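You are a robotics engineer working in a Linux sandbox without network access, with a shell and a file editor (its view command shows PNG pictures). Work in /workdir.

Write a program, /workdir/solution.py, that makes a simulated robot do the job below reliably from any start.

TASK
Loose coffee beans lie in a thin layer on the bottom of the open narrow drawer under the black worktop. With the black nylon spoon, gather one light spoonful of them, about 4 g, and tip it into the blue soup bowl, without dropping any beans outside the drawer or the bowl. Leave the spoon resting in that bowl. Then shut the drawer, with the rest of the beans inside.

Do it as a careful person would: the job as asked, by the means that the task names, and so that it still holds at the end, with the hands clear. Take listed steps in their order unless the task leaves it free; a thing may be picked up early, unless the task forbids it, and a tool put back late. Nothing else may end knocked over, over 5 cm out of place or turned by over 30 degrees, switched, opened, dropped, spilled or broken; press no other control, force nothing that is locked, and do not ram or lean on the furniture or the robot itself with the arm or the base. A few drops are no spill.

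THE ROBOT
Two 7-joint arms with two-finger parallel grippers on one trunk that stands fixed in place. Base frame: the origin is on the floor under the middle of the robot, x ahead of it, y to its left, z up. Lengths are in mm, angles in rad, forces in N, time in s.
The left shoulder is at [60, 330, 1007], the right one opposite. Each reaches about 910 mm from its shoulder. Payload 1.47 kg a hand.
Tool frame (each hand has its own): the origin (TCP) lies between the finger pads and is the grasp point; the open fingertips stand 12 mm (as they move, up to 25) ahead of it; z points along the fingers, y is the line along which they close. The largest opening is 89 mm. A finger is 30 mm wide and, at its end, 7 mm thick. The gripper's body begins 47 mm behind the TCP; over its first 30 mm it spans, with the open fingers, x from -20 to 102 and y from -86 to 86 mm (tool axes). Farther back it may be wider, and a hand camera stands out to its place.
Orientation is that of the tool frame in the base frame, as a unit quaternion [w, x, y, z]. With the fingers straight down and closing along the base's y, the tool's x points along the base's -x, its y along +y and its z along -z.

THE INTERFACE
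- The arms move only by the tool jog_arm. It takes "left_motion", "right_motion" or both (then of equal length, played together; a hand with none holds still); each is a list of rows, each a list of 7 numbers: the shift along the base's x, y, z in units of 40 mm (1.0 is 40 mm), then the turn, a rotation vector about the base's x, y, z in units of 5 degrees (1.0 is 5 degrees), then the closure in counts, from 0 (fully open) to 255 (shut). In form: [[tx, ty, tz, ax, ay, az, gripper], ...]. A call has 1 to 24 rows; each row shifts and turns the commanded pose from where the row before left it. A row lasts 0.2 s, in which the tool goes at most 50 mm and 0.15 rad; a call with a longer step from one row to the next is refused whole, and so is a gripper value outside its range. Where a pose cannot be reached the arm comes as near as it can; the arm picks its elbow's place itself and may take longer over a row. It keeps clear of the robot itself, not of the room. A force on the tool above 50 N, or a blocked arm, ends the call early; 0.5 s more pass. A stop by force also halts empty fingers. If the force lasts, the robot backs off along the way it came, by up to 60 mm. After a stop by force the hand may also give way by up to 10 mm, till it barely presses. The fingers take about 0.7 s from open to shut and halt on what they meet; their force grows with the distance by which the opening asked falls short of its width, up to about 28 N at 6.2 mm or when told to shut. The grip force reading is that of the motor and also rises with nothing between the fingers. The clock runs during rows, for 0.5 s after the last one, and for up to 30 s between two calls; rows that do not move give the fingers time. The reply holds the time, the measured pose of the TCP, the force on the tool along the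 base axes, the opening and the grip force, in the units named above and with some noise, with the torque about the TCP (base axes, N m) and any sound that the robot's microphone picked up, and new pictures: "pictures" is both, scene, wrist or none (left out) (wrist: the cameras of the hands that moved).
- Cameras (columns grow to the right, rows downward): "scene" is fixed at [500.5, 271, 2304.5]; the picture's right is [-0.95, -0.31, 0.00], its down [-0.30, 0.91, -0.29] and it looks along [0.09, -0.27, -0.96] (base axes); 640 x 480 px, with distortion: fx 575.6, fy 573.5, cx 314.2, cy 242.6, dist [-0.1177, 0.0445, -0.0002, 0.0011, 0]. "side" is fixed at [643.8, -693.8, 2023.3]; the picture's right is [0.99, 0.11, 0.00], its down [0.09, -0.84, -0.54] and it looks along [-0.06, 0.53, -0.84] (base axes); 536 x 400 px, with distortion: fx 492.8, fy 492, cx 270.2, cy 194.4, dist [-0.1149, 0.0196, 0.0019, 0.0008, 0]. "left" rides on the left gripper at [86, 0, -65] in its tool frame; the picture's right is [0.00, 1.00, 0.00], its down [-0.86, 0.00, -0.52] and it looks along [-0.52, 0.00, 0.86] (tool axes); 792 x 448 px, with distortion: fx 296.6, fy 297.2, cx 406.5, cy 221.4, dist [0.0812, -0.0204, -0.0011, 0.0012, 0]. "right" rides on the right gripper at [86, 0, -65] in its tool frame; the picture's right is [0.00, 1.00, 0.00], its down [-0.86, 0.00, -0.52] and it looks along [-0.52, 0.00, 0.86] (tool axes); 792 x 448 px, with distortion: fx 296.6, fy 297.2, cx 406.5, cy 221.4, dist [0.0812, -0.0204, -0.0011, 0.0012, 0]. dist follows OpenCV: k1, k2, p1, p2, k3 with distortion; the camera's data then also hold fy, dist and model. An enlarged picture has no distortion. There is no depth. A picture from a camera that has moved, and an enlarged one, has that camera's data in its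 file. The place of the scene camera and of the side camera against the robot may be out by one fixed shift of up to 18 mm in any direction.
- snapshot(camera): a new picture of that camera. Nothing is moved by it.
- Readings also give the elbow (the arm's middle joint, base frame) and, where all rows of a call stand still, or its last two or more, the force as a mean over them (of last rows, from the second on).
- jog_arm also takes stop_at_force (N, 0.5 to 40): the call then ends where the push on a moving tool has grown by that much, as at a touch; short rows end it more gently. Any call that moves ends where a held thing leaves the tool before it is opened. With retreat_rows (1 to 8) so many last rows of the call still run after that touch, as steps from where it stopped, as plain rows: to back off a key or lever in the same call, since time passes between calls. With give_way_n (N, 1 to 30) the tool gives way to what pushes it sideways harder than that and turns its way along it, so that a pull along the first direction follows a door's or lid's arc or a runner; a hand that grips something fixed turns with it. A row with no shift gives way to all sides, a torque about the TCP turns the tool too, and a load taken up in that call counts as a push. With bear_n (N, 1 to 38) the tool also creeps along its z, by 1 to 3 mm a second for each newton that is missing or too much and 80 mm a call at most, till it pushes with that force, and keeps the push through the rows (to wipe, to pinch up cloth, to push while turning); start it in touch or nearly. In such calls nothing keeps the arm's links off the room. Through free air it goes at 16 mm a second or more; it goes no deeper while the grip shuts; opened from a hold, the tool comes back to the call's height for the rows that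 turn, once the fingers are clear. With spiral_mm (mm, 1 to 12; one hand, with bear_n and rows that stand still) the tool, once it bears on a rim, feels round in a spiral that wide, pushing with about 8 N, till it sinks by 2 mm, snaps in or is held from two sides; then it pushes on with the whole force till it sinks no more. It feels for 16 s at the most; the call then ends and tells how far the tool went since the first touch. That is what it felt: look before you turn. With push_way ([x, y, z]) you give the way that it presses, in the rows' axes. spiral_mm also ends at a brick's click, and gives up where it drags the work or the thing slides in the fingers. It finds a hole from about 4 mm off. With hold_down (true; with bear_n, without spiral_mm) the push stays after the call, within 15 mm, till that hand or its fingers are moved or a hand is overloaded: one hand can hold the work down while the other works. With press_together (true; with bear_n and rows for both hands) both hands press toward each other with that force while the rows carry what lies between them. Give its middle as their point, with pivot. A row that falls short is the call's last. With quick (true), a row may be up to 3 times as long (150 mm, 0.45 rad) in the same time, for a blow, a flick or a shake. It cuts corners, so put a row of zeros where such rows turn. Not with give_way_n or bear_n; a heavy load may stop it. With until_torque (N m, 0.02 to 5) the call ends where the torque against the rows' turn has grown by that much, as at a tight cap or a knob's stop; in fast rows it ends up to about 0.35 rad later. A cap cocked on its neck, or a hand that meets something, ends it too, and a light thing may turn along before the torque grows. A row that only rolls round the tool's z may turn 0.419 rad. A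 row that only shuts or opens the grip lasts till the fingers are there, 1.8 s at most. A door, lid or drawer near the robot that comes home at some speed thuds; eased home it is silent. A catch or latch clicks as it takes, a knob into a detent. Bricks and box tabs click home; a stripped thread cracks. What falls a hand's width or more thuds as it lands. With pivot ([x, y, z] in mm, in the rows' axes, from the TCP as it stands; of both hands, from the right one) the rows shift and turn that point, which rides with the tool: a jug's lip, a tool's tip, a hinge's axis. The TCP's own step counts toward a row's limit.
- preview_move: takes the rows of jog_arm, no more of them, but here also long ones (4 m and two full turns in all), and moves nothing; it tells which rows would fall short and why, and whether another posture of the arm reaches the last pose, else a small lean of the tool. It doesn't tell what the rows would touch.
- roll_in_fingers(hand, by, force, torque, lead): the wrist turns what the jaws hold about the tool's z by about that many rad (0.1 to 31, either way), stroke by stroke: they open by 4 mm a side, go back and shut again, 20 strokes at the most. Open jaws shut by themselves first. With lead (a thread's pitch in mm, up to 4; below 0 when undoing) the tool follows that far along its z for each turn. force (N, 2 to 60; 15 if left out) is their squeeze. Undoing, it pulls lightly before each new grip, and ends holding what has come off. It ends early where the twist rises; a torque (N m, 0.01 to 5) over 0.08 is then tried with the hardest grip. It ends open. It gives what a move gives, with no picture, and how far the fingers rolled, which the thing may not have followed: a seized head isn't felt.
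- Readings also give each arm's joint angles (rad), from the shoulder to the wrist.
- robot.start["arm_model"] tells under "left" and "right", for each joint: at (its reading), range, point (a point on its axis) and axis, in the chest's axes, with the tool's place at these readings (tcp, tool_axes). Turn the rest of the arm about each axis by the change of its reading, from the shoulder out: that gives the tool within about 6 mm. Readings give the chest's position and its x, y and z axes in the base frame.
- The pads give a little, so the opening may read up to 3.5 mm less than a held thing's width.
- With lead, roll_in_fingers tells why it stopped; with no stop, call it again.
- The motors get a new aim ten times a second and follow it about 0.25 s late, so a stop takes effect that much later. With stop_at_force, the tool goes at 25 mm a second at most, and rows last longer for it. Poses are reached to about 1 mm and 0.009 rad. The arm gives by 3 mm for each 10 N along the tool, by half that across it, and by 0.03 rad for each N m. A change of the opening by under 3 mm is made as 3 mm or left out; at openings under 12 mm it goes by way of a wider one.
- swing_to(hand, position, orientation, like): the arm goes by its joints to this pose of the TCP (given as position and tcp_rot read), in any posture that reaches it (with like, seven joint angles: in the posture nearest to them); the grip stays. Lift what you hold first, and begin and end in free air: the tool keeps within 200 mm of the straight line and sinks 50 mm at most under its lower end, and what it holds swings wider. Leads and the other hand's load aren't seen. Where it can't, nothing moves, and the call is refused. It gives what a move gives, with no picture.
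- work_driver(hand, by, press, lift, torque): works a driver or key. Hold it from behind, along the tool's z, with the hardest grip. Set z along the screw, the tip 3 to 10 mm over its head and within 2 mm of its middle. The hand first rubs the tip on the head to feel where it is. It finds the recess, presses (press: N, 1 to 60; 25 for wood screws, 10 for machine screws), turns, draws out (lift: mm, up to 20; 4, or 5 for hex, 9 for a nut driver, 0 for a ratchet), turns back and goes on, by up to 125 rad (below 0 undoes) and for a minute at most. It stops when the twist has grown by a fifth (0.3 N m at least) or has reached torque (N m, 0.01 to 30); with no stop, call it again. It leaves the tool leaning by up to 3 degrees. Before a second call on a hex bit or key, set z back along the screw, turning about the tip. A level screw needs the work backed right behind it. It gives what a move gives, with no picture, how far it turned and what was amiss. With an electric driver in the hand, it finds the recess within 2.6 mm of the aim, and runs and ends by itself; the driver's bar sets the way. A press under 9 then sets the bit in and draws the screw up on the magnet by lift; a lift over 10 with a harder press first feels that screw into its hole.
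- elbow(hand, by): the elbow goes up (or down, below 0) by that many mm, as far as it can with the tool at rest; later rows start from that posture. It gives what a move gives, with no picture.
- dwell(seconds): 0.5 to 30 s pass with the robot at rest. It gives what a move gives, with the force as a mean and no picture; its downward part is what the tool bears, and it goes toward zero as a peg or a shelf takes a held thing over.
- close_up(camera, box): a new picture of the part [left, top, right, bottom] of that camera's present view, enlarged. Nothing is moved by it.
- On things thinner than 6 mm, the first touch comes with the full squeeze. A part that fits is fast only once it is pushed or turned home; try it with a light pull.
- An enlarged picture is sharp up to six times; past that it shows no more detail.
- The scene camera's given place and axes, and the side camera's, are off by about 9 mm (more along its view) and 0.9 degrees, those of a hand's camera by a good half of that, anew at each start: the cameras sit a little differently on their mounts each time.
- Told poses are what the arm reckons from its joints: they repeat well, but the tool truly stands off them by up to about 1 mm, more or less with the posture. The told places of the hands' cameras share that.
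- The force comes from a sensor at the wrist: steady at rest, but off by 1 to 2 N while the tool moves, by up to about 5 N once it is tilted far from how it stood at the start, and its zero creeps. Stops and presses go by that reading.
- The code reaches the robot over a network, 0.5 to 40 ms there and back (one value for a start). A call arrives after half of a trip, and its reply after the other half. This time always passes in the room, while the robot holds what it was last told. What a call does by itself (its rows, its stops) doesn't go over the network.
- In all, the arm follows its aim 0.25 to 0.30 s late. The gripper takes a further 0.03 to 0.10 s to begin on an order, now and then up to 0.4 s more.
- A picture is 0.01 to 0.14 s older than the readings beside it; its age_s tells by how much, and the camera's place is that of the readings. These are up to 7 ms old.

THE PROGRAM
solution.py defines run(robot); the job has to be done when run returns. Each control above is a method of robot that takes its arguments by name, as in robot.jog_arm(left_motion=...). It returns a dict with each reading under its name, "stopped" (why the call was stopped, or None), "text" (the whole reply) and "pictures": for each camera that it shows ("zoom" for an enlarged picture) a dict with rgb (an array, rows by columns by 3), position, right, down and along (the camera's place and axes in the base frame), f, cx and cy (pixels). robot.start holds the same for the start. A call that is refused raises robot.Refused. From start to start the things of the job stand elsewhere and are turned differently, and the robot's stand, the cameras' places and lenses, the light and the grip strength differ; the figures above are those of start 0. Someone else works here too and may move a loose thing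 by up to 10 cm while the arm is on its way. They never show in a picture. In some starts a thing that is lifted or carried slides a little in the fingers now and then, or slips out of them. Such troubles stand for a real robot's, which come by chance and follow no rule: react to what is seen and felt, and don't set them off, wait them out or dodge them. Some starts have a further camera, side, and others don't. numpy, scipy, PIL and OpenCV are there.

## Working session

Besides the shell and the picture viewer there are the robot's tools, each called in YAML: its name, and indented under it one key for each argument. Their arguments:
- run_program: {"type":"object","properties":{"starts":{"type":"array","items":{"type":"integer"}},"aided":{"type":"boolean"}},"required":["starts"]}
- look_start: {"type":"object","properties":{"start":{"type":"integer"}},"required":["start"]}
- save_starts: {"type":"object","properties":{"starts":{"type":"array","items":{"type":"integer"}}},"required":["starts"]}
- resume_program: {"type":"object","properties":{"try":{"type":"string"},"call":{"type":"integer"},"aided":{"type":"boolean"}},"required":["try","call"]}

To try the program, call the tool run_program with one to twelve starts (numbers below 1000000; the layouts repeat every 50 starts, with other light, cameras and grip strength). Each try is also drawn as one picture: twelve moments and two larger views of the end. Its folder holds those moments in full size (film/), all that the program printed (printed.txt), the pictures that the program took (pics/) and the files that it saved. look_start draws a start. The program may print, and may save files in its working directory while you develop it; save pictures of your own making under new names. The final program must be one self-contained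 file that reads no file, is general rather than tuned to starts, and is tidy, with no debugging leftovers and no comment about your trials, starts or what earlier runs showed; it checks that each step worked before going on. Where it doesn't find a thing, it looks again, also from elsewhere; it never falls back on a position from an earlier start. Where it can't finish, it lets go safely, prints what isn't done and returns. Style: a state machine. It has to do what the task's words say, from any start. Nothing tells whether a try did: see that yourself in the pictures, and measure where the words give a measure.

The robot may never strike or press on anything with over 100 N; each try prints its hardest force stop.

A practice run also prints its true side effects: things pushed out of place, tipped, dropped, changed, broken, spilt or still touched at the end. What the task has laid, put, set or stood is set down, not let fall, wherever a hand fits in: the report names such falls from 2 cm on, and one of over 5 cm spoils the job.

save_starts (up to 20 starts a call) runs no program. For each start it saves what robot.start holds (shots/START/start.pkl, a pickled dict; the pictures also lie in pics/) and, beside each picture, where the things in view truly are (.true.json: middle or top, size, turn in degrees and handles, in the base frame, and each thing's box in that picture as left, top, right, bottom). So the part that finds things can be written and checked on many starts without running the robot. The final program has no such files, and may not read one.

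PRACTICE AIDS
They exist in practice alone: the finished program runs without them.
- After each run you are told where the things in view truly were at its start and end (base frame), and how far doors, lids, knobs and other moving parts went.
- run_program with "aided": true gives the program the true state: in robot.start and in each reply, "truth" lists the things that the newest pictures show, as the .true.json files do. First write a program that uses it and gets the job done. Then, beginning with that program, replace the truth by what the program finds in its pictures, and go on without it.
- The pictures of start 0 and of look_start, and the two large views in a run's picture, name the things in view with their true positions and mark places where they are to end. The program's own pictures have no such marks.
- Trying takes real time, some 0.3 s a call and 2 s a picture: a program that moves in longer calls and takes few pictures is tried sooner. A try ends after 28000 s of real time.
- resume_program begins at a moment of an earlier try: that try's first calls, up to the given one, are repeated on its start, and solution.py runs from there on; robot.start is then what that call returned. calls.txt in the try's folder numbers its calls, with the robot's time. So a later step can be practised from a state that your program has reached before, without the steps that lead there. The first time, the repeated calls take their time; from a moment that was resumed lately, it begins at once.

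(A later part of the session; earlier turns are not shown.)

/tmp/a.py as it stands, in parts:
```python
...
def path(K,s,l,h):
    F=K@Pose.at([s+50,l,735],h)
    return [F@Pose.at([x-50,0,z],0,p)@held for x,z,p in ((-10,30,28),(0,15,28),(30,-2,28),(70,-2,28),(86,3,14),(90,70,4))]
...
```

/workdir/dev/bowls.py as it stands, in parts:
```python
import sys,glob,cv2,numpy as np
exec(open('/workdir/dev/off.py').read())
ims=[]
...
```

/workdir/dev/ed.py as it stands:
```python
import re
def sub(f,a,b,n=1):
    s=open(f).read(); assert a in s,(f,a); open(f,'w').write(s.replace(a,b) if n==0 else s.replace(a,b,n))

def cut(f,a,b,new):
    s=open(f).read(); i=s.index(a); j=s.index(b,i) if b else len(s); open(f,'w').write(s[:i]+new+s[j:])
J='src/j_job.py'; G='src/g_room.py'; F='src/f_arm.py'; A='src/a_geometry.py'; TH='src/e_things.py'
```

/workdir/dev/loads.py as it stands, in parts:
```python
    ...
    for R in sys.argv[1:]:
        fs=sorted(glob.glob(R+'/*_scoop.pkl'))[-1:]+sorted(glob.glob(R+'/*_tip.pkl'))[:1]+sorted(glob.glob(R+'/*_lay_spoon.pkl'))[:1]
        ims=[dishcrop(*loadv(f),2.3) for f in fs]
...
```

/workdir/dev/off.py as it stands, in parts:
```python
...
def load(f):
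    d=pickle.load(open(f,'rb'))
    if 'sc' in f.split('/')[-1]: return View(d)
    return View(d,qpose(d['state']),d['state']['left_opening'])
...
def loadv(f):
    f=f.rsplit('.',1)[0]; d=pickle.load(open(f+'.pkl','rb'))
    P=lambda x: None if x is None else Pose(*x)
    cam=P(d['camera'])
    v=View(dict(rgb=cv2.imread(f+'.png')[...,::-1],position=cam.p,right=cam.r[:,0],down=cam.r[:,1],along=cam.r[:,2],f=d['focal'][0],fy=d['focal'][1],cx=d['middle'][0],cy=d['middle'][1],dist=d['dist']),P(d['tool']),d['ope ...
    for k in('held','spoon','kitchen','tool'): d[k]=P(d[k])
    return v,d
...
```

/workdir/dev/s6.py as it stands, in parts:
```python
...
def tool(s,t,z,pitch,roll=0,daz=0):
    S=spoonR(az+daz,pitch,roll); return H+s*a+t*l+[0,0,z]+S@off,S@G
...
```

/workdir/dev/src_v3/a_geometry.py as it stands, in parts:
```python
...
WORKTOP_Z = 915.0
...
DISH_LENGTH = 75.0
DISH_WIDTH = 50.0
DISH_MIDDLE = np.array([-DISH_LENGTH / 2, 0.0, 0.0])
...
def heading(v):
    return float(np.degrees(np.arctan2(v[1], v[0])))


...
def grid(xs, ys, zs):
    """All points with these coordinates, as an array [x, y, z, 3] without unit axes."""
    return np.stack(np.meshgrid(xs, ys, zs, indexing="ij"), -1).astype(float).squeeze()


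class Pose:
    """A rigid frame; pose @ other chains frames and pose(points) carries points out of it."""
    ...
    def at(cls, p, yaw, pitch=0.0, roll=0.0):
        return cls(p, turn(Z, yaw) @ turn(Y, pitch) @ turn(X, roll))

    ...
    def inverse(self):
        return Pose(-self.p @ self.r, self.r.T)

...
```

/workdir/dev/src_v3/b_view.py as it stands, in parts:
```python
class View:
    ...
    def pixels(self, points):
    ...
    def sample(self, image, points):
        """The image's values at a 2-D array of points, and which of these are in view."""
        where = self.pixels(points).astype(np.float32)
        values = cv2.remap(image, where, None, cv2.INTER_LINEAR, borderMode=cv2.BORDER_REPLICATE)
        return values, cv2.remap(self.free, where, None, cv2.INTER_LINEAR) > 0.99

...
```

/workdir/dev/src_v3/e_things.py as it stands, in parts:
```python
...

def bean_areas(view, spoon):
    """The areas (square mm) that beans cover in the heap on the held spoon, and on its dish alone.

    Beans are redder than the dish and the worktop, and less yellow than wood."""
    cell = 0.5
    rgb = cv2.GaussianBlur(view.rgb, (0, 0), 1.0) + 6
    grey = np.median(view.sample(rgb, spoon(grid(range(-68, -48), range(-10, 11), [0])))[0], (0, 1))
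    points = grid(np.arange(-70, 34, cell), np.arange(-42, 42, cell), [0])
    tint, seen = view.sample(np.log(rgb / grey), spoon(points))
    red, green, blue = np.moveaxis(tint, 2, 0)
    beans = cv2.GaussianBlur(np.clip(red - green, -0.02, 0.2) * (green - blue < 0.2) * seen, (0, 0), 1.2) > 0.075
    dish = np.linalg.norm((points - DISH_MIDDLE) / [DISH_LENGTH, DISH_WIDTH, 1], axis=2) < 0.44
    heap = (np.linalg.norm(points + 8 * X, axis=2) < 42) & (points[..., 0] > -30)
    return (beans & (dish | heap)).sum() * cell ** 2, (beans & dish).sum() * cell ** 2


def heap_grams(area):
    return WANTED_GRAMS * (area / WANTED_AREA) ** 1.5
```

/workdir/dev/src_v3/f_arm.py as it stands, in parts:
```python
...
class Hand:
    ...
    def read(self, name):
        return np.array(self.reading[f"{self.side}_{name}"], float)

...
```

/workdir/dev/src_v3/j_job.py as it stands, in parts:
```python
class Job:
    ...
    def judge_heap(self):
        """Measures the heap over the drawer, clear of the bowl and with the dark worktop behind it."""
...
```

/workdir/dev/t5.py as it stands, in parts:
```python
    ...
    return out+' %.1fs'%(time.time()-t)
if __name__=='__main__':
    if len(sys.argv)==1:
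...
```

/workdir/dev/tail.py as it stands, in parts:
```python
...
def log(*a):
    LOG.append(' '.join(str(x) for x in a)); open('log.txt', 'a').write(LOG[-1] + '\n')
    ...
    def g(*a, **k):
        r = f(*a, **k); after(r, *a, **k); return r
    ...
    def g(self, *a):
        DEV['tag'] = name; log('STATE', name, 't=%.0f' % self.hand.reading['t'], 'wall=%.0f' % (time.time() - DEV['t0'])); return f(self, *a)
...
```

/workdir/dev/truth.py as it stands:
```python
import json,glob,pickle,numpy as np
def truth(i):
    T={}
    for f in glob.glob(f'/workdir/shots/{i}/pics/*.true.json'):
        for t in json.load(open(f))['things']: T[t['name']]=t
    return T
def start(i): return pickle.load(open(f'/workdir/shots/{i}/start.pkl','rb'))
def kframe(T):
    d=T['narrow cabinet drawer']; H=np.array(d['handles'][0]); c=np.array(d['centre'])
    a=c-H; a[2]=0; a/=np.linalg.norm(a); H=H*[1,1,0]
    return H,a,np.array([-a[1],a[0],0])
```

View /tmp/m.png

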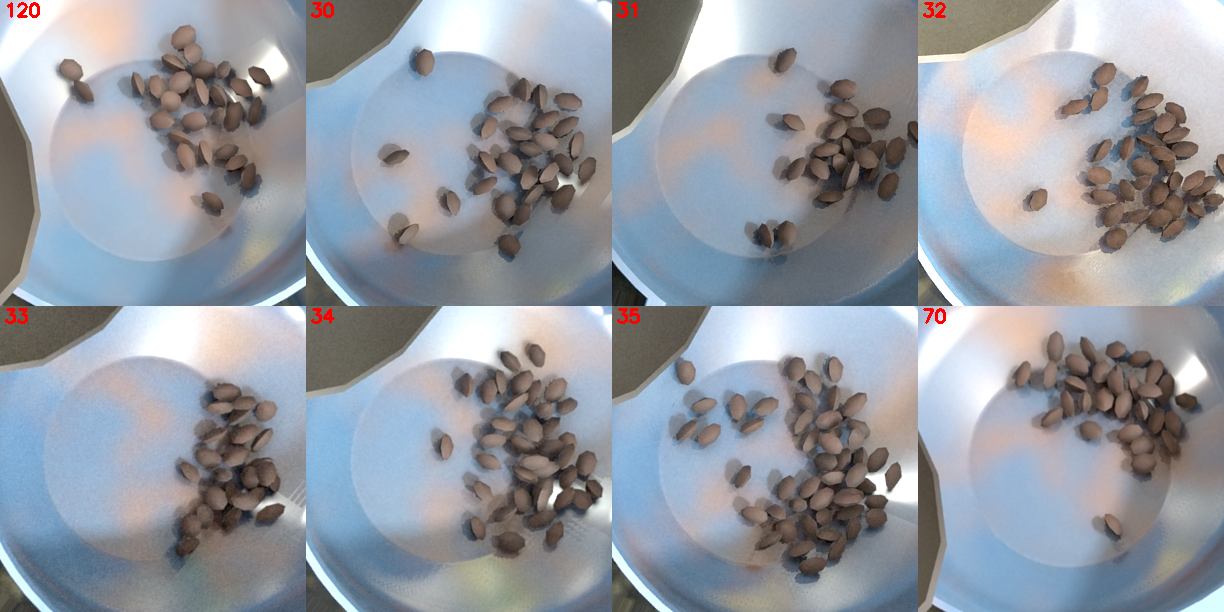

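View /workdir/runs/031_start70/film.png

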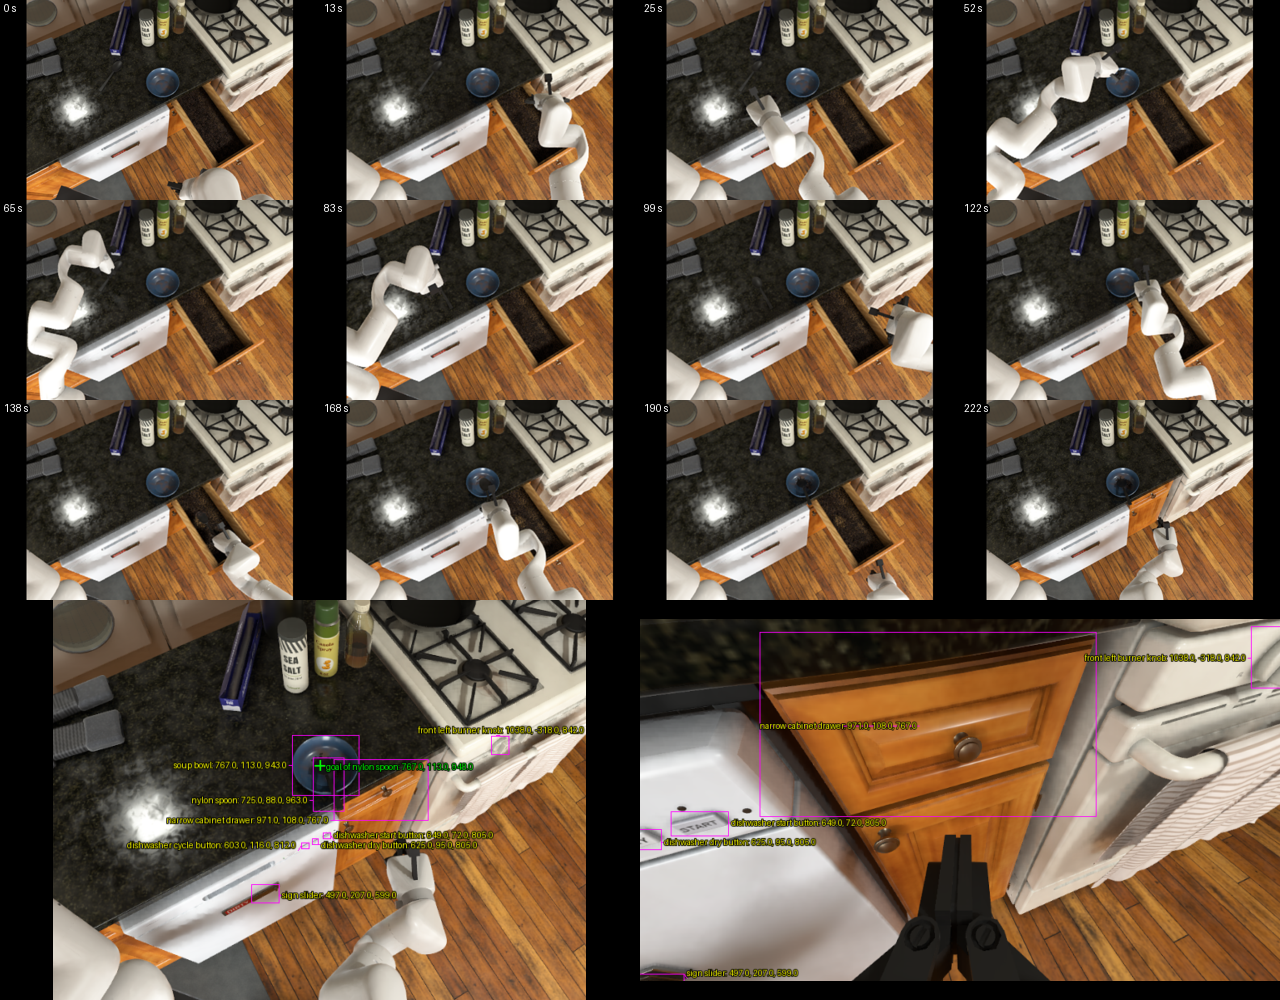

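```bash
cd /workdir && cat > dev/heaps.py <<'E'
"""heaps.py cols pkls: crops round the tip, with the mask's outline"""
exec(open('/workdir/dev/off.py').read())
import inspect
s=open('/workdir/src/e_things.py').read(); s=s[s.index('def bean_areas'):s.index('def heap_grams')]
exec(s.replace('bean_areas','bean_mask').rsplit('    return',1)[0]+'    return beans & (dish | heap), points\n')
ims=[]
for f in sys.argv[2:]:
    v,d=loadv(f); sp=v.tool@d['held'].inverse()
    c=v.pixels(sp(-5*X)); s=np.linalg.norm(v.pixels(sp(45*Y))-v.pixels(sp(0*X)))
    M=np.array([[150/s,0,150-c[0]*150/s],[0,150/s,130-c[1]*150/s]])
    im=cv2.warpAffine((255*(v.rgb[...,::-1]/255)**.55).astype(np.uint8),M,(300,240),flags=cv2.INTER_AREA)
    m,P=bean_mask(v,sp)
    for k in cv2.findContours(m.astype(np.uint8),cv2.RETR_LIST,cv2.CHAIN_APPROX_NONE)[0]:
        q=v.pixels(sp(P[k[:,0,1],k[:,0,0]]))@M[:,:2].T+M[:,2]; cv2.polylines(im,[q.round().astype(np.int32)],True,(0,255,0),1)
    cv2.putText(im,f.split('start')[1][:-4][:9]+' %.1fg'%heap_grams(bean_areas(v,sp)[0]),(4,14),0,0.5,(0,255,255),1); ims.append(im)
c=int(sys.argv[1]); ims+=[ims[0]*0]*(-len(ims)%c)
cv2.imwrite('/tmp/h.png',np.vstack([np.hstack(ims[k:k+c]) for k in range(0,len(ims),c)]))
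E
python3 dev/heaps.py 4 runs/031_start35/*judge_heap.pkl $(ls runs/031_start35/*_tip.pkl | head -1) runs/031_start34/*judge_heap.pkl $(ls runs/031_start34/*_tip.pkl | head -1) $(ls runs/031_start31/*judge_heap.pkl | tail -1) $(ls runs/031_start31/*_tip.pkl | head -1) $(ls runs/031_start32/*judge_heap.pkl | tail -1) $(ls runs/031_start32/*_tip.pkl | head -1); grep "in hand" runs/031_start35/log.txt
```

```text
  in hand: slide -0.0 tip z -1.0 y 0.5 open 12.8 area 0 0 g 0.0 stroke 18 pen 138.0
  in hand: slide -0.0 tip z -0.5 y -0.5 open 12.8 area 0 0 g 0.0 stroke 18 pen 138.0
  in hand: slide -0.0 tip z -0.5 y -0.5 open 12.8 area 1080 153 g 2.5 stroke 18 pen 138.0
  in hand: slide -0.0 tip z -0.5 y -0.5 open 12.8 area 1677 422 g 4.8 stroke 24 pen 138.0
  in hand: slide -0.0 tip z -0.5 y -0.5 open 12.8 area 1778 449 g 5.2 stroke 24 pen 138.0
  in hand: slide -0.0 tip z -0.5 y -0.5 open 12.8 area 1158 435 g 2.7 stroke 24 pen 138.0
  in hand: slide -0.0 tip z -0.5 y -0.5 open 12.8 area 1678 386 g 4.8 stroke 29 pen 138.0
  in hand: slide -0.0 tip z -0.5 y -0.5 open 12.8 area 1745 504 g 5.1 stroke 29 pen 138.0
  in hand: slide -0.0 tip z 0.5 y 0.5 open 12.8 area 730 0 g 1.4 stroke 29 pen 138.0
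```

View /tmp/h.png

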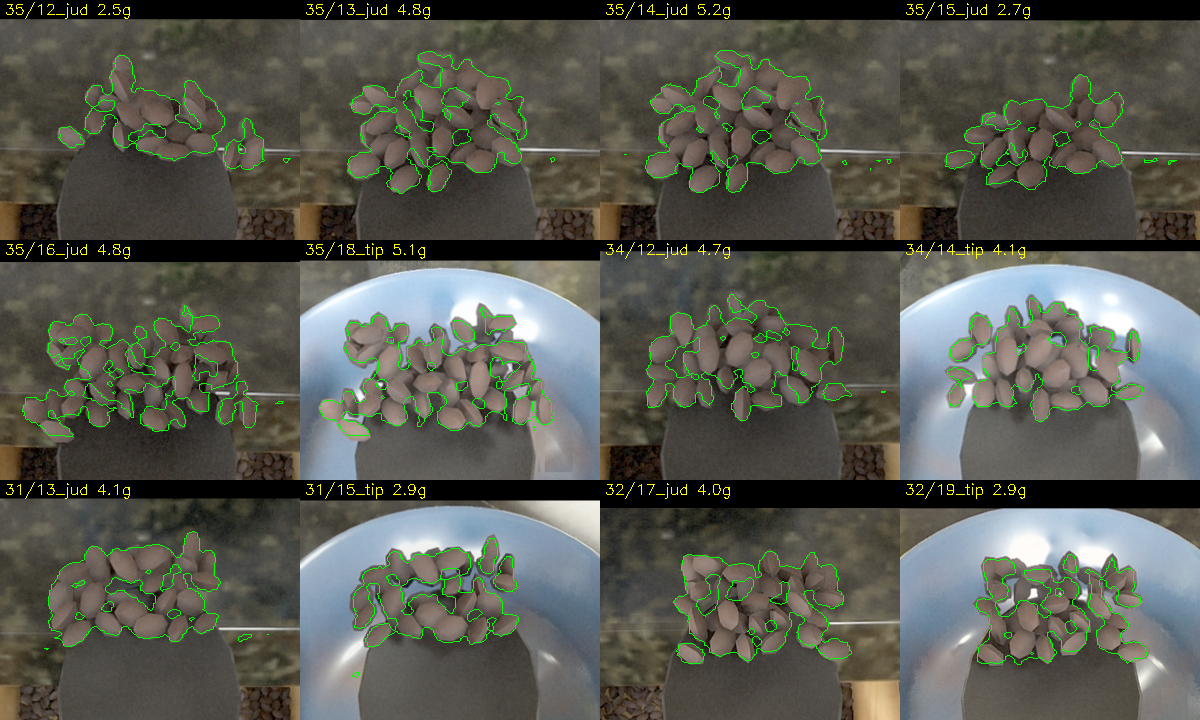

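```bash
cd /workdir && cat dev/bowls.py; cat > dev/count.py <<'E'
"""area of beans in the bowl pictures"""
exec(open('/workdir/dev/off.py').read())
def bowl_mask(r):
    fs=sorted(glob.glob(r+'/*_lay_spoon.pkl'))
    if len(fs)<2: return None
    v,d=loadv(fs[1]); b=d['bowl']*[1,1,0]+(WORKTOP_Z+12)*Z
    fr=Pose.at(b,heading(b-v.camera.p))
    P=grid(np.arange(60,-60,-.25),np.arange(60,-60,-.25),[0])
    rgb,seen=v.sample(v.rgb,fr(P)); g=cv2.GaussianBlur(rgb,(0,0),1.)
    bg=cv2.GaussianBlur(cv2.morphologyEx(np.minimum(g[...,2],np.percentile(g[...,2],70)),cv2.MORPH_CLOSE,np.ones((151,151))),(0,0),20)
    m=(g[...,2]<0.62*bg)&(g[...,0]>1.08*g[...,2])&seen&(np.linalg.norm(P,axis=2)<56)
    m=cv2.morphologyEx(cv2.morphologyEx(m.astype(np.uint8),cv2.MORPH_CLOSE,np.ones((3,3))),cv2.MORPH_OPEN,np.ones((5,5)))
    return rgb,m
if __name__=='__main__':
    ims=[]
    for r in sys.argv[1:]:
        o=bowl_mask(r)
        if o is None: continue
        rgb,m=o; im=(255*(rgb[...,::-1]/255)**.6).astype(np.uint8).copy()
        cv2.drawContours(im,cv2.findContours(m,cv2.RETR_LIST,cv2.CHAIN_APPROX_NONE)[0],-1,(0,255,0),1)
        im=cv2.resize(im,(200,200),interpolation=cv2.INTER_AREA)
        cv2.putText(im,r.split('start')[1]+' %d'%(m.sum()/16),(4,14),0,0.5,(0,0,255),2); ims.append(im)
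    c=8; ims+=[ims[0]*0]*(-len(ims)%c)
    cv2.imwrite('/tmp/m.png',np.vstack([np.hstack(ims[k:k+c]) for k in range(0,len(ims),c)]))
E
python3 dev/count.py runs/01[6-9]* runs/02* runs/031*
```

```text
import sys,glob,cv2,numpy as np
exec(open('/workdir/dev/off.py').read())
ims=[]
for R in sys.argv[1:]:
    f=sorted(glob.glob(R+'/*lay_spoon.pkl'))
    if not f: continue
    v,d=loadv(f[-1]); im=v.sample(v.rgb,d['bowl']+grid(np.arange(55,-55,-.36),np.arange(55,-55,-.36),[-42]))[0]
    im=np.clip(255*(im[...,::-1]/np.percentile(im,97))**.7,0,255).astype(np.uint8).copy(); cv2.putText(im,R.split('start')[-1],(4,16),0,.6,(0,0,255),2); ims.append(im)
ims+=[0*ims[0]]*(-len(ims)%4)
cv2.imwrite('/tmp/m.png',np.vstack([np.hstack(ims[k:k+4]) for k in range(0,len(ims),4)]))
```

View /tmp/m.png

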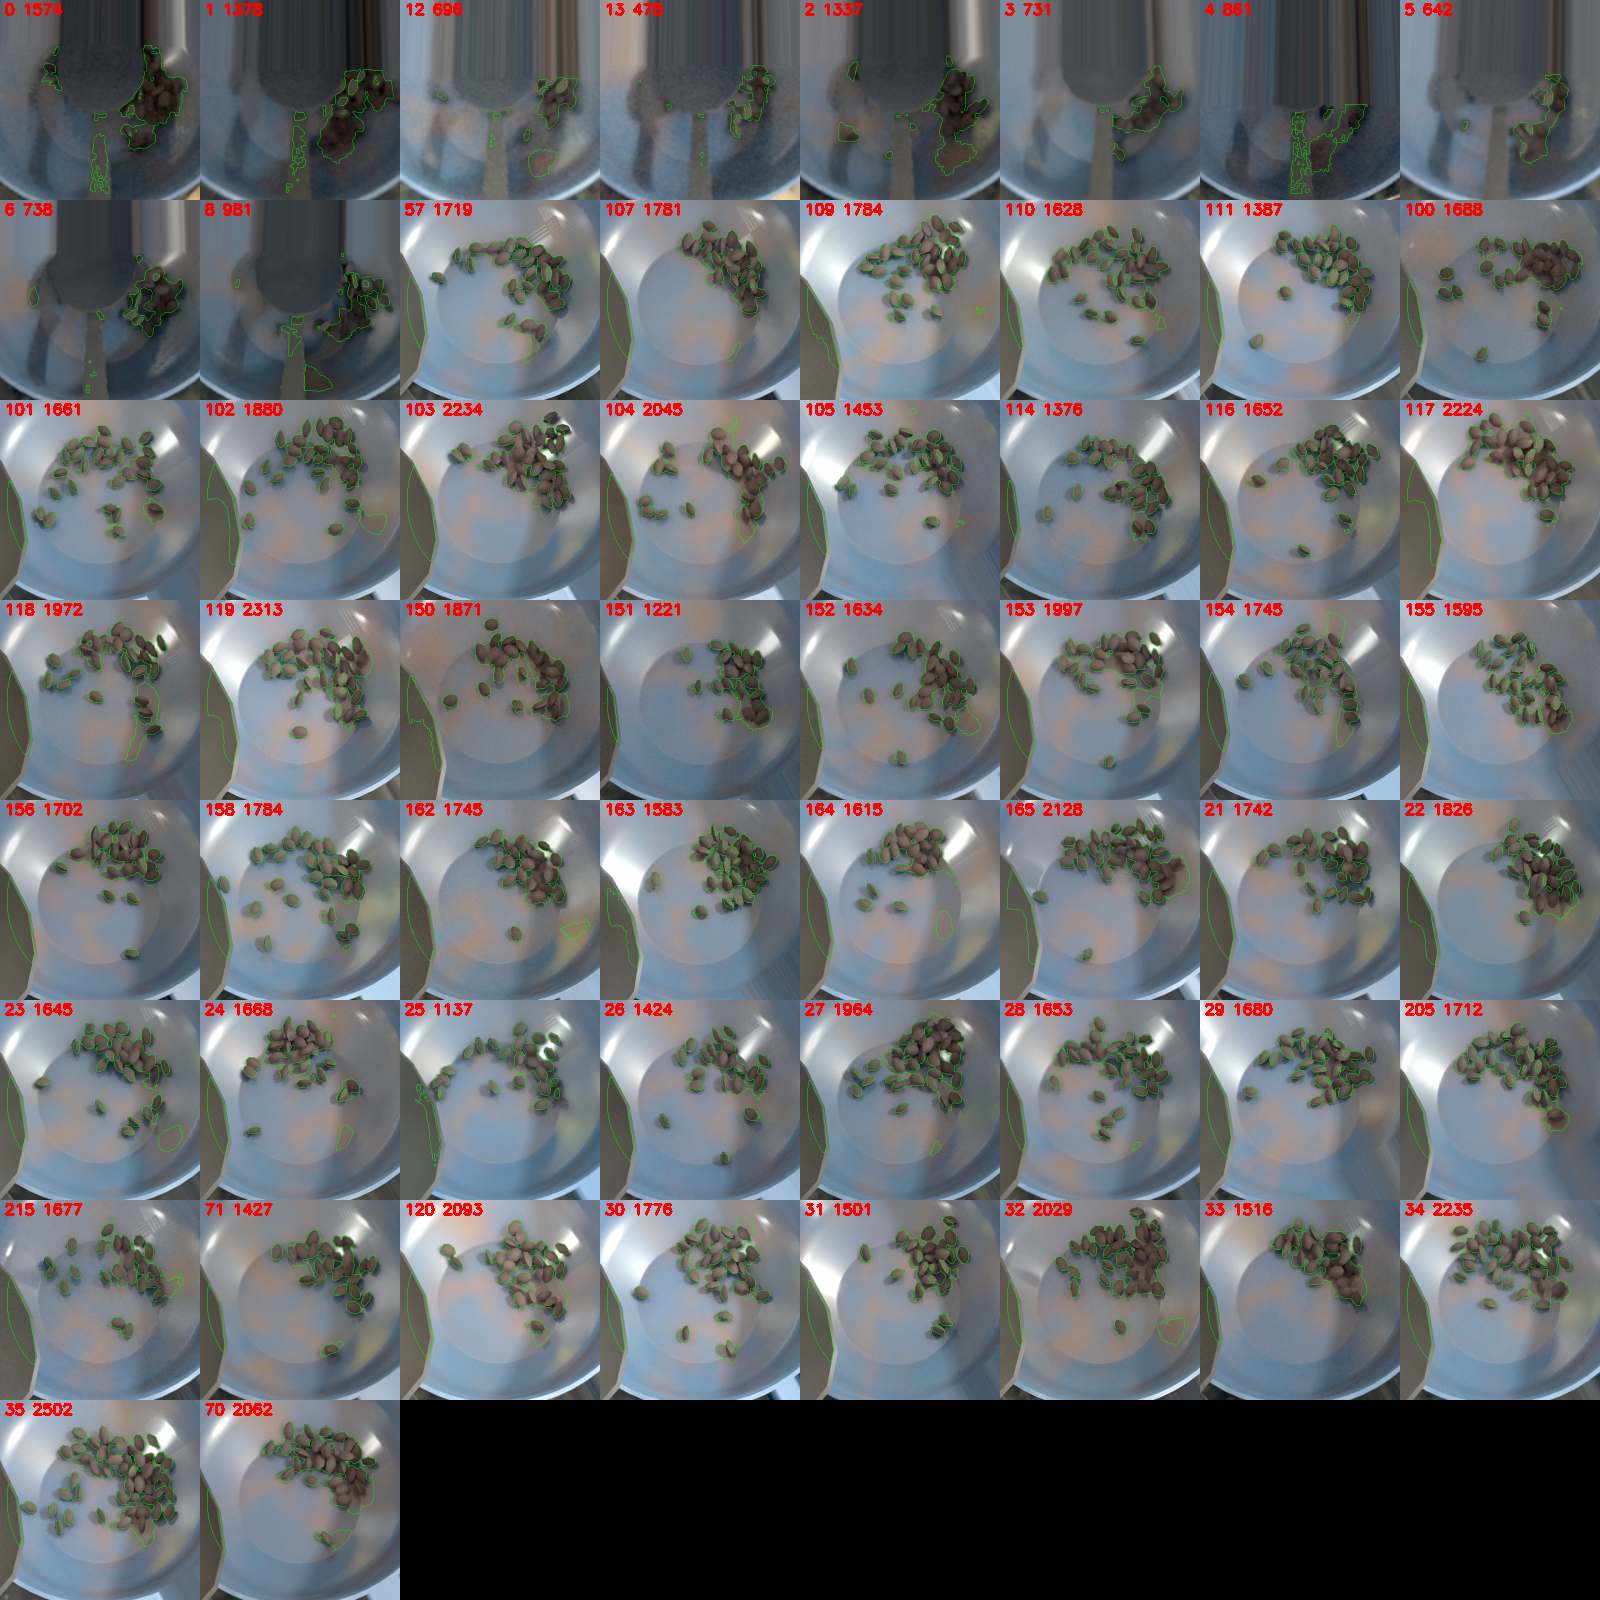

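```bash
cd /workdir && python3 - <<'E'
exec(open('dev/ed.py').read())
cut('dev/count.py','    bg=cv2','    return rgb,m','''    L=np.log(g+8); bg=cv2.GaussianBlur(cv2.morphologyEx(np.minimum(L[...,1],np.percentile(L[...,1],70)),cv2.MORPH_CLOSE,np.ones((121,121))),(0,0),12)
    t=L[...,0]-L[...,1]; d=L[...,1]-bg; y=L[...,1]-L[...,2]
    ok=seen&(np.linalg.norm(P,axis=2)<58)&((P[...,1]<39)|(P[...,0]>15))
    core=(d<-.5)&ok; tb=np.percentile(t[core],75); t0=np.median(t[ok&(d>-.15)])
    tex=np.sqrt(cv2.GaussianBlur((cv2.GaussianBlur(L[...,1],(0,0),2)-cv2.GaussianBlur(L[...,1],(0,0),7))**2,(0,0),7))
    m=(t>t0+.62*(tb-t0))&(d<-.12)&ok&(tex>.035)
    m=cv2.morphologyEx(cv2.morphologyEx(m.astype(np.uint8),cv2.MORPH_CLOSE,np.ones((3,3))),cv2.MORPH_OPEN,cv2.getStructuringElement(2,(9,9)))
''')
sub('dev/count.py',"im=cv2.resize(im,(200,200),interpolation=cv2.INTER_AREA)","im=cv2.resize(im[20:410,50:460],(SZ,SZ*39//41),interpolation=cv2.INTER_AREA)")
sub('dev/count.py',"    ims=[]\n","    ims=[]; c=int(sys.argv.pop(1)); SZ=1600//c\n")
sub('dev/count.py',"c=8; ","")
E
python3 dev/count.py 8 runs/02* runs/031*
```

```text
(no output)
```

View /tmp/m.png

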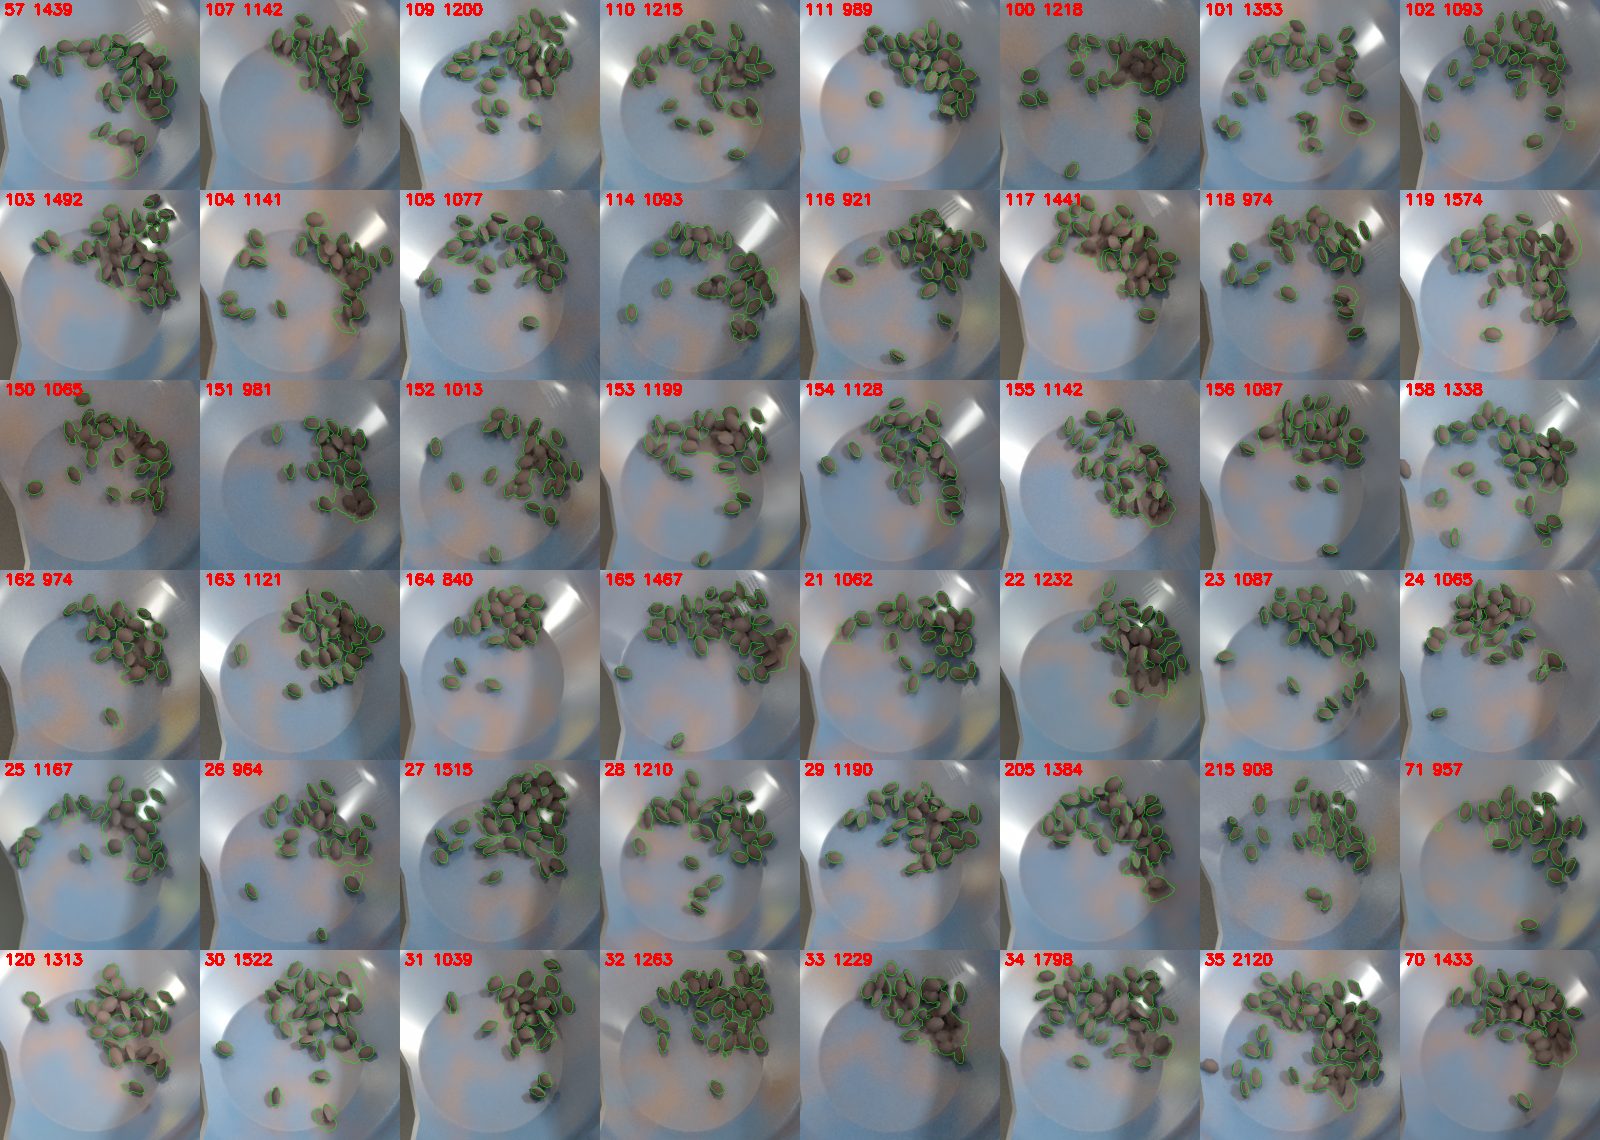

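```bash
cd /workdir && cat > dev/heapdata.py <<'E'
__name__='x'; exec(open('/workdir/dev/count.py').read())
import os
D=pickle.load(open('/tmp/heap.pkl','rb')) if os.path.exists('/tmp/heap.pkl') else {}
for r in sorted(glob.glob('runs/02*')+glob.glob('runs/03*')):
    if r in D: continue
    o=bowl_mask(r); js=sorted(glob.glob(r+'/*judge_heap.pkl')); ts=sorted(glob.glob(r+'/*_tip.pkl'))
    if o is None or not js or not ts: continue
    e=dict(n=o[1].sum()/16/36)
    for k,f in (('j',js[-1]),('t',ts[0])):
        v,d=loadv(f); sp=v.tool@d['held'].inverse()
        rgb = cv2.GaussianBlur(v.rgb, (0, 0), 1.0)
        e[k]=v.sample(rgb,sp(grid(np.arange(-70,40,.5),np.arange(-50,50,.5),[0])))
        e[k+'cam']=sp.inverse()(v.camera.p)
    e['sheds']=open(r+'/log.txt').read().split('STATE scoop')[-1].count('STATE shed')
    D[r]=e
pickle.dump(D,open('/tmp/heap.pkl','wb')); print(len(D))
E
python3 dev/heapdata.py; cat > /tmp/t.py <<'E'
exec(open('dev/off.py').read())
D=pickle.load(open('/tmp/heap.pkl','rb'))
P=grid(np.arange(-70,40,.5),np.arange(-50,50,.5),[0])
dish = np.linalg.norm((P - DISH_MIDDLE) / [DISH_LENGTH, DISH_WIDTH, 1], axis=2) < 0.44
heap = ((np.linalg.norm(P + 8 * X, axis=2) < 44) & (P[..., 0] > -30))|dish
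def feats(e):
    F={}
    for k in 'jt':
        rgb,seen=e[k]; rgb=rgb+6; grey=np.median(rgb[4:44,80:120],(0,1)); t=np.log(rgb/grey); r,g,b=np.moveaxis(t,2,0)
        red=cv2.GaussianBlur(np.clip(r-g,-.02,.3)*(g-b<.2)*seen,(0,0),1.2)*heap
        old=cv2.GaussianBlur(np.clip(r-g,-.02,.2)*(g-b<.2)*seen,(0,0),1.2)*heap>.075
        top=np.sort(red.ravel())[-1600]
        F[k+'top']=top
        F[k+'old']=old.sum()/4
        for s in (.35,.45,.55):
            m=(red>s*top).astype(np.uint8); m=cv2.morphologyEx(m,cv2.MORPH_OPEN,cv2.getStructuringElement(2,(5,5)))
            F[k+'ad%g'%s]=m.sum()/4
            for c in (9,21,41):
                F[k+'ad%gc%d'%(s,c)]=cv2.morphologyEx(m,cv2.MORPH_CLOSE,cv2.getStructuringElement(2,(c,c))).sum()/4
            for sg in (6,10):
                cov=cv2.GaussianBlur(m.astype(np.float32),(0,0),sg); F[k+'ad%gbl%d'%(s,sg)]=-np.log(1-.93*cov).sum()/4
        F[k+'soft']=np.clip(red/top,0,1).sum()/4
        if k=='t':
            ref=np.median(g[old&(red>.7*top)])
            out=np.linalg.norm((P - DISH_MIDDLE) / [DISH_LENGTH, DISH_WIDTH, 1], axis=2) > 0.5
            bg=np.median(b[heap&out&~old&(np.linalg.norm(P+8*X,axis=2)<38)]); 
            m=(((b<bg-.5)&out&(r-b>-.02)&(r-g>0)&seen&heap)|(red>.45*top)).astype(np.uint8); m=cv2.morphologyEx(m,cv2.MORPH_OPEN,cv2.getStructuringElement(2,(5,5)))
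            F['tsil']=m.sum()/4; cov=cv2.GaussianBlur(m.astype(np.float32),(0,0),8); F['tsilbl']=-np.log(1-.93*cov).sum()/4
    return F
Fs=[feats(e) for e in D.values()]; y=np.log([e['n'] for e in D.values()]); print('sd y',y.std(),'mean n',np.exp(y.mean()))
out=[]
for k in Fs[0]:
    x=np.log([F[k] for F in Fs]); p=np.polyfit(x,y,1); r=y-np.polyval(p,x); out.append((r.std(),k,p[0],np.exp(x.mean()),x.std(),abs(r).max()))
for o in sorted(out): print('%.3f %-12s slope %.2f mean %.2f sdx %.3f maxres %.2f'%o)
E
python3 /tmp/t.py
```

```text
48
sd y 0.18320955549805656 mean n 33.08861634701075
0.144 tad0.35c41   slope 1.32 mean 1717.81 sdx 0.086 maxres 0.32
0.147 tad0.55c41   slope 1.26 mean 1611.72 sdx 0.087 maxres 0.33
0.147 tad0.45c41   slope 1.28 mean 1662.81 sdx 0.085 maxres 0.33
0.149 jad0.45c41   slope 1.38 mean 1805.52 sdx 0.078 maxres 0.33
0.149 jad0.35c41   slope 1.41 mean 1866.48 sdx 0.076 maxres 0.34
0.149 tad0.35c21   slope 1.16 mean 1636.17 sdx 0.092 maxres 0.34
0.150 jad0.55c41   slope 1.35 mean 1749.97 sdx 0.078 maxres 0.32
0.150 jad0.45c21   slope 1.30 mean 1728.85 sdx 0.080 maxres 0.35
0.151 jad0.45c9    slope 1.35 mean 1613.02 sdx 0.077 maxres 0.37
0.151 jad0.35      slope 1.46 mean 1569.94 sdx 0.071 maxres 0.35
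0.151 jad0.35c21   slope 1.31 mean 1792.39 sdx 0.079 maxres 0.35
0.151 jad0.35c9    slope 1.35 mean 1694.52 sdx 0.077 maxres 0.36
0.151 tad0.35      slope 0.96 mean 1297.97 sdx 0.107 maxres 0.33
0.152 tad0.35c9    slope 0.99 mean 1475.28 sdx 0.103 maxres 0.32
0.152 tad0.55c21   slope 1.10 mean 1521.41 sdx 0.093 maxres 0.34
0.152 jad0.55c21   slope 1.27 mean 1667.77 sdx 0.080 maxres 0.34
0.153 tad0.45c21   slope 1.11 mean 1578.19 sdx 0.092 maxres 0.34
0.153 jad0.35bl10  slope 1.04 mean 2437.63 sdx 0.097 maxres 0.35
0.154 tad0.35bl10  slope 0.66 mean 1842.16 sdx 0.152 maxres 0.34
0.154 tsil         slope 0.89 mean 1233.90 sdx 0.111 maxres 0.33
0.154 tad0.45      slope 0.91 mean 1197.65 sdx 0.108 maxres 0.34
0.154 tad0.45c9    slope 0.96 mean 1376.73 sdx 0.103 maxres 0.32
0.155 tad0.35bl6   slope 0.63 mean 2066.53 sdx 0.154 maxres 0.34
0.155 tad0.45bl10  slope 0.65 mean 1634.69 sdx 0.149 maxres 0.35
0.156 jad0.45      slope 1.39 mean 1457.56 sdx 0.069 maxres 0.35
0.156 tsilbl       slope 0.63 mean 1786.99 sdx 0.153 maxres 0.34
0.157 jad0.35bl6   slope 1.04 mean 2779.83 sdx 0.091 maxres 0.37
0.157 tad0.45bl6   slope 0.62 mean 1823.61 sdx 0.152 maxres 0.35
0.158 tad0.55c9    slope 0.85 mean 1268.36 sdx 0.110 maxres 0.32
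0.158 jad0.55c9    slope 1.24 mean 1506.59 sdx 0.074 maxres 0.35
0.158 tad0.55      slope 0.85 mean 1086.57 sdx 0.109 maxres 0.34
0.160 told         slope 0.70 mean 1192.71 sdx 0.128 maxres 0.31
0.160 tad0.55bl10  slope 0.62 mean 1418.97 sdx 0.145 maxres 0.39
0.161 tsoft        slope 0.97 mean 1192.13 sdx 0.091 maxres 0.33
0.162 tad0.55bl6   slope 0.58 mean 1571.37 sdx 0.148 maxres 0.41
0.162 jad0.45bl10  slope 0.91 mean 2155.37 sdx 0.094 maxres 0.47
0.164 jold         slope 1.18 mean 1476.27 sdx 0.069 maxres 0.38
0.166 jad0.45bl6   slope 0.86 mean 2442.68 sdx 0.089 maxres 0.50
0.167 jad0.55      slope 1.10 mean 1325.85 sdx 0.068 maxres 0.47
0.174 jtop         slope -1.28 mean 0.17 sdx 0.045 maxres 0.50
0.174 jad0.55bl10  slope 0.62 mean 1850.33 sdx 0.093 maxres 0.58
0.177 jad0.55bl6   slope 0.50 mean 2079.79 sdx 0.091 maxres 0.60
0.179 jsoft        slope 0.83 mean 1458.47 sdx 0.050 maxres 0.46
0.180 ttop         slope 0.49 mean 0.16 sdx 0.067 maxres 0.53
```

```bash
cd /workdir && ls dev; ls runs | head -30 | tr '\n' ' '; grep -il "spil" runs/*/solution.py dev/* 2>/dev/null | head; grep -h -i "gram" runs/01[2-9]*/solution.py | sort | uniq -c | sort -rn | head
```

```text
base.py
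bowls.py
build.py
count.py
crop.py
e1.py
e10.py
e2.py
e3.py
e4.py
e5.py
e6.py
e7.py
e8.py
e9.py
ed.py
g_room_with_rake.py
heapdata.py
heaps.py
hv.py
kin.py
lg.sh
loads.py
m1.py
m2.py
m3.py
m4.py
mont.py
off.py
patch.py
rect.py
s6.py
seq.py
src_v1
src_v2
src_v3
st.py
t1.py
t2.py
t3.py
t4.py
t5.py
t6.py
t7.py
t8.py
t9.py
tail.py
truth.py
x1.py
x2.py
x3.py
x4.py
x5.py
002_start0 003_start6 004_start6 005_start6 006_start6 007_start6 008_start6 009_start6 010_start6 011_start6 012_start0 012_start1 012_start11 012_start12 012_start13 012_start15 012_start16 012_start19 012_start2 012_start5 012_start8 012_start9 014_start12 015_start12 015_start6 016_start0 016_start1 016_start12 016_start13 016_start2 
```

```bash
cd /workdir && for r in runs/00[3-9]* runs/01[01]* runs/01[458]*; do echo "== $r $(wc -l < $r/calls.txt) $(tail -2 $r/printed.txt | cut -c1-150 | tr '\n' '|')"; done; for f in dev/x2.py dev/x3.py dev/x4.py dev/x5.py; do echo "## $f"; head -c 500 $f; done
```

```text
== runs/003_start6 18 [{'name': 'nylon spoon', 'centre': [781.0, 242.0, 978.0], 'size': [50.0, 200.0, 8.0], 'yaw': -42.0, 'tilt': 0, 'foot_top_z': [974.0, 982.0]}, {'name':|wall 58.77552819252014|
== runs/004_start6 54 736 [3.2, 3.2, 19.5] [3.1, 3.29, 19.53] [0.09, 0.05, 0.0] {'name': 'nylon spoon', 'centre': [347.0, -106.0, 779.0], 'size': [50.0, 200.0, 8.0], 'yaw':|wall 162.59681820869446|
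== runs/005_start6 47 724 [0.38, -0.07, 0.23] [0.0, -0.02, 0.01] [404.0, -98.0, 775.0] 25 [730.0, 821.0]|wall 120.05408549308777|
== runs/006_start6 36 g6 [489.0, -90.0, 836.0] 1 [831.0, 841.0]|wall 91.81091785430908|
== runs/007_start6 54 h9 [483.0, -91.0, 844.0] 49 [765.0, 922.0]|wall 106.2717661857605|
== runs/008_start6 53 i7 [688.0, -128.0, 979.0] 23 [937.0, 1022.0]|wall 102.96926045417786|
== runs/009_start6 53 j2c [461.0, -93.0, 817.0] 19 [780.0, 854.0] 321|wall 320.9977993965149|
== runs/010_start6 63 path left 8 [ 627.2  -173.62 1057.93] err [ 0.2   1.02 -0.93] [-0.1  -0.43 -0.33] F [0.2, 0.1, -0.5] [-0.02, 0.01, 0.02] t 72.2|wall 99.47263431549072|
== runs/011_start6 57 path left 8 [ 623.11 -101.91 1054.65] err [ 0.89  1.31 -0.15] [-0.2  -0.13 -0.17] F [0.6, -0.3, -0.7] [0.01, 0.02, 0.04] t 62.9|path left 8 [ 703.66 -165.44 1044.65] err [0.84 1.04 0.15] [-0.3  -0.1  -0.21] F [-0.2, -0.2, -0.3] [0.02, -0.03, 0.06] t 65.1|
== runs/014_start12 149 Not done: no success after many tries to find spoon|poon shift_spoon look_again find_spoon shift_spoon look_again find_spoon shift_spoon look_again find_spoon shift_spoon look_again find_spoon shift_spo|
== runs/015_start12 193 Not done: no success after many tries to find spoon|poon shift_spoon look_again find_spoon shift_spoon look_again find_spoon shift_spoon look_again find_spoon shift_spoon look_again find_spoon shift_spo|
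== runs/015_start6 75 home True 1.2946801586775527 [-0.3  0.3 -0.4]|poon take_spoon go_to_drawer scoop go_to_bowl tip lay_spoon shut_drawer t=153 wall=526|
== runs/018_start6 58 scoop t=112 wall=176|
## dev/x2.py
def _pic(self):
    p=self.robot.start["pictures"]["left"]; half=0.62*p["f"]
    return self.hand.look([p["cx"]-half,0,p["cx"]+half,p["cy"]+0.1*p["f"]])
def _weigh(self):
    self.hand.wait(3.); log('weigh',self.hand.reading['left_contact_force'],self.hand.reading['left_torque'])
def _scoop(self):
    self.carry(self.in_kitchen(-120, 0, 850, 10))
    self.carry(self.in_kitchen(-40, 0, 886), 45, 10); _weigh(self)
    self.carry(self.in_kitchen(-120, 0, 850, 10))
    self.scoop_once(0.0, 30, 28, -## dev/x3.py
def _shut(self):
    o0=self.opening; base=self.aim.shifted((-fingertip_shortening(o0)*-self.aim.r[2,2]-0.6)*Z)
    for o in list(np.arange(o0-5,13,-5))+[0]:
        self.order_opening(o); p=base.shifted((fingertip_shortening(o0)-fingertip_shortening(o))*-base.r[2,2]*Z)
        self.follow([p,p]); log('step %.0f'%o,self.opening,self.read('contact_force'),'dz %.1f'%(self.pose.p-p.p)[2]); self.look([256,230,556,448])
Hand.shut_gently=_shut
def _shift(self):
    self.travel=lambda g:self.go(g)
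    ## dev/x4.py
Job.MOST_VISITS=20
def judge_heap(self):
    self.carry(self.in_kitchen(-28, 0, WORKTOP_Z + 40), 50, 10)
    DEV['note']='s%d'%self.stroke; a=[self.look_at_dish()[0]]
    self.carry(self.in_kitchen(-28, 0, 1000), 45, 10)
    y=380+15*self.scoops
    at=lambda p,r=0: self.room.kitchen@Pose.at([60,y,975],0,p,r)
    self.carry(self.in_kitchen(-28, y, 1000), 90, 10)
    if self.scoops in (0,1,2):
        for p in (4,12,18,24,30):
            DEV['note']='p%d'%p; self.carry(at(p),60,10); a.append(sel## dev/x5.py
def find_drawer(self):
    for fx,fy,fyaw in ((214,-270,5),(170,-270,-6),(170,-310,6),(220,-340,6),(300,-330,-6),(170,-100,0),(180,0,-6),(200,50,-6),(247,-25,-6),(300,-20,42),(260,40,46),(340,-60,38),(280,-100,20)):
        self.room=Room(Pose.at([fx,fy,0],fyaw)@Pose(402*X),-370); self.planner=Planner(self.arm,self.room); start=-427; row=[]
        goal=self.pushing(start + 80).shifted(280 * Z + 40 * Y); q,ok=self.arm.solve([goal]); self.swing(goal,q[0]); self.hand.order_opening(0)
        for s
```

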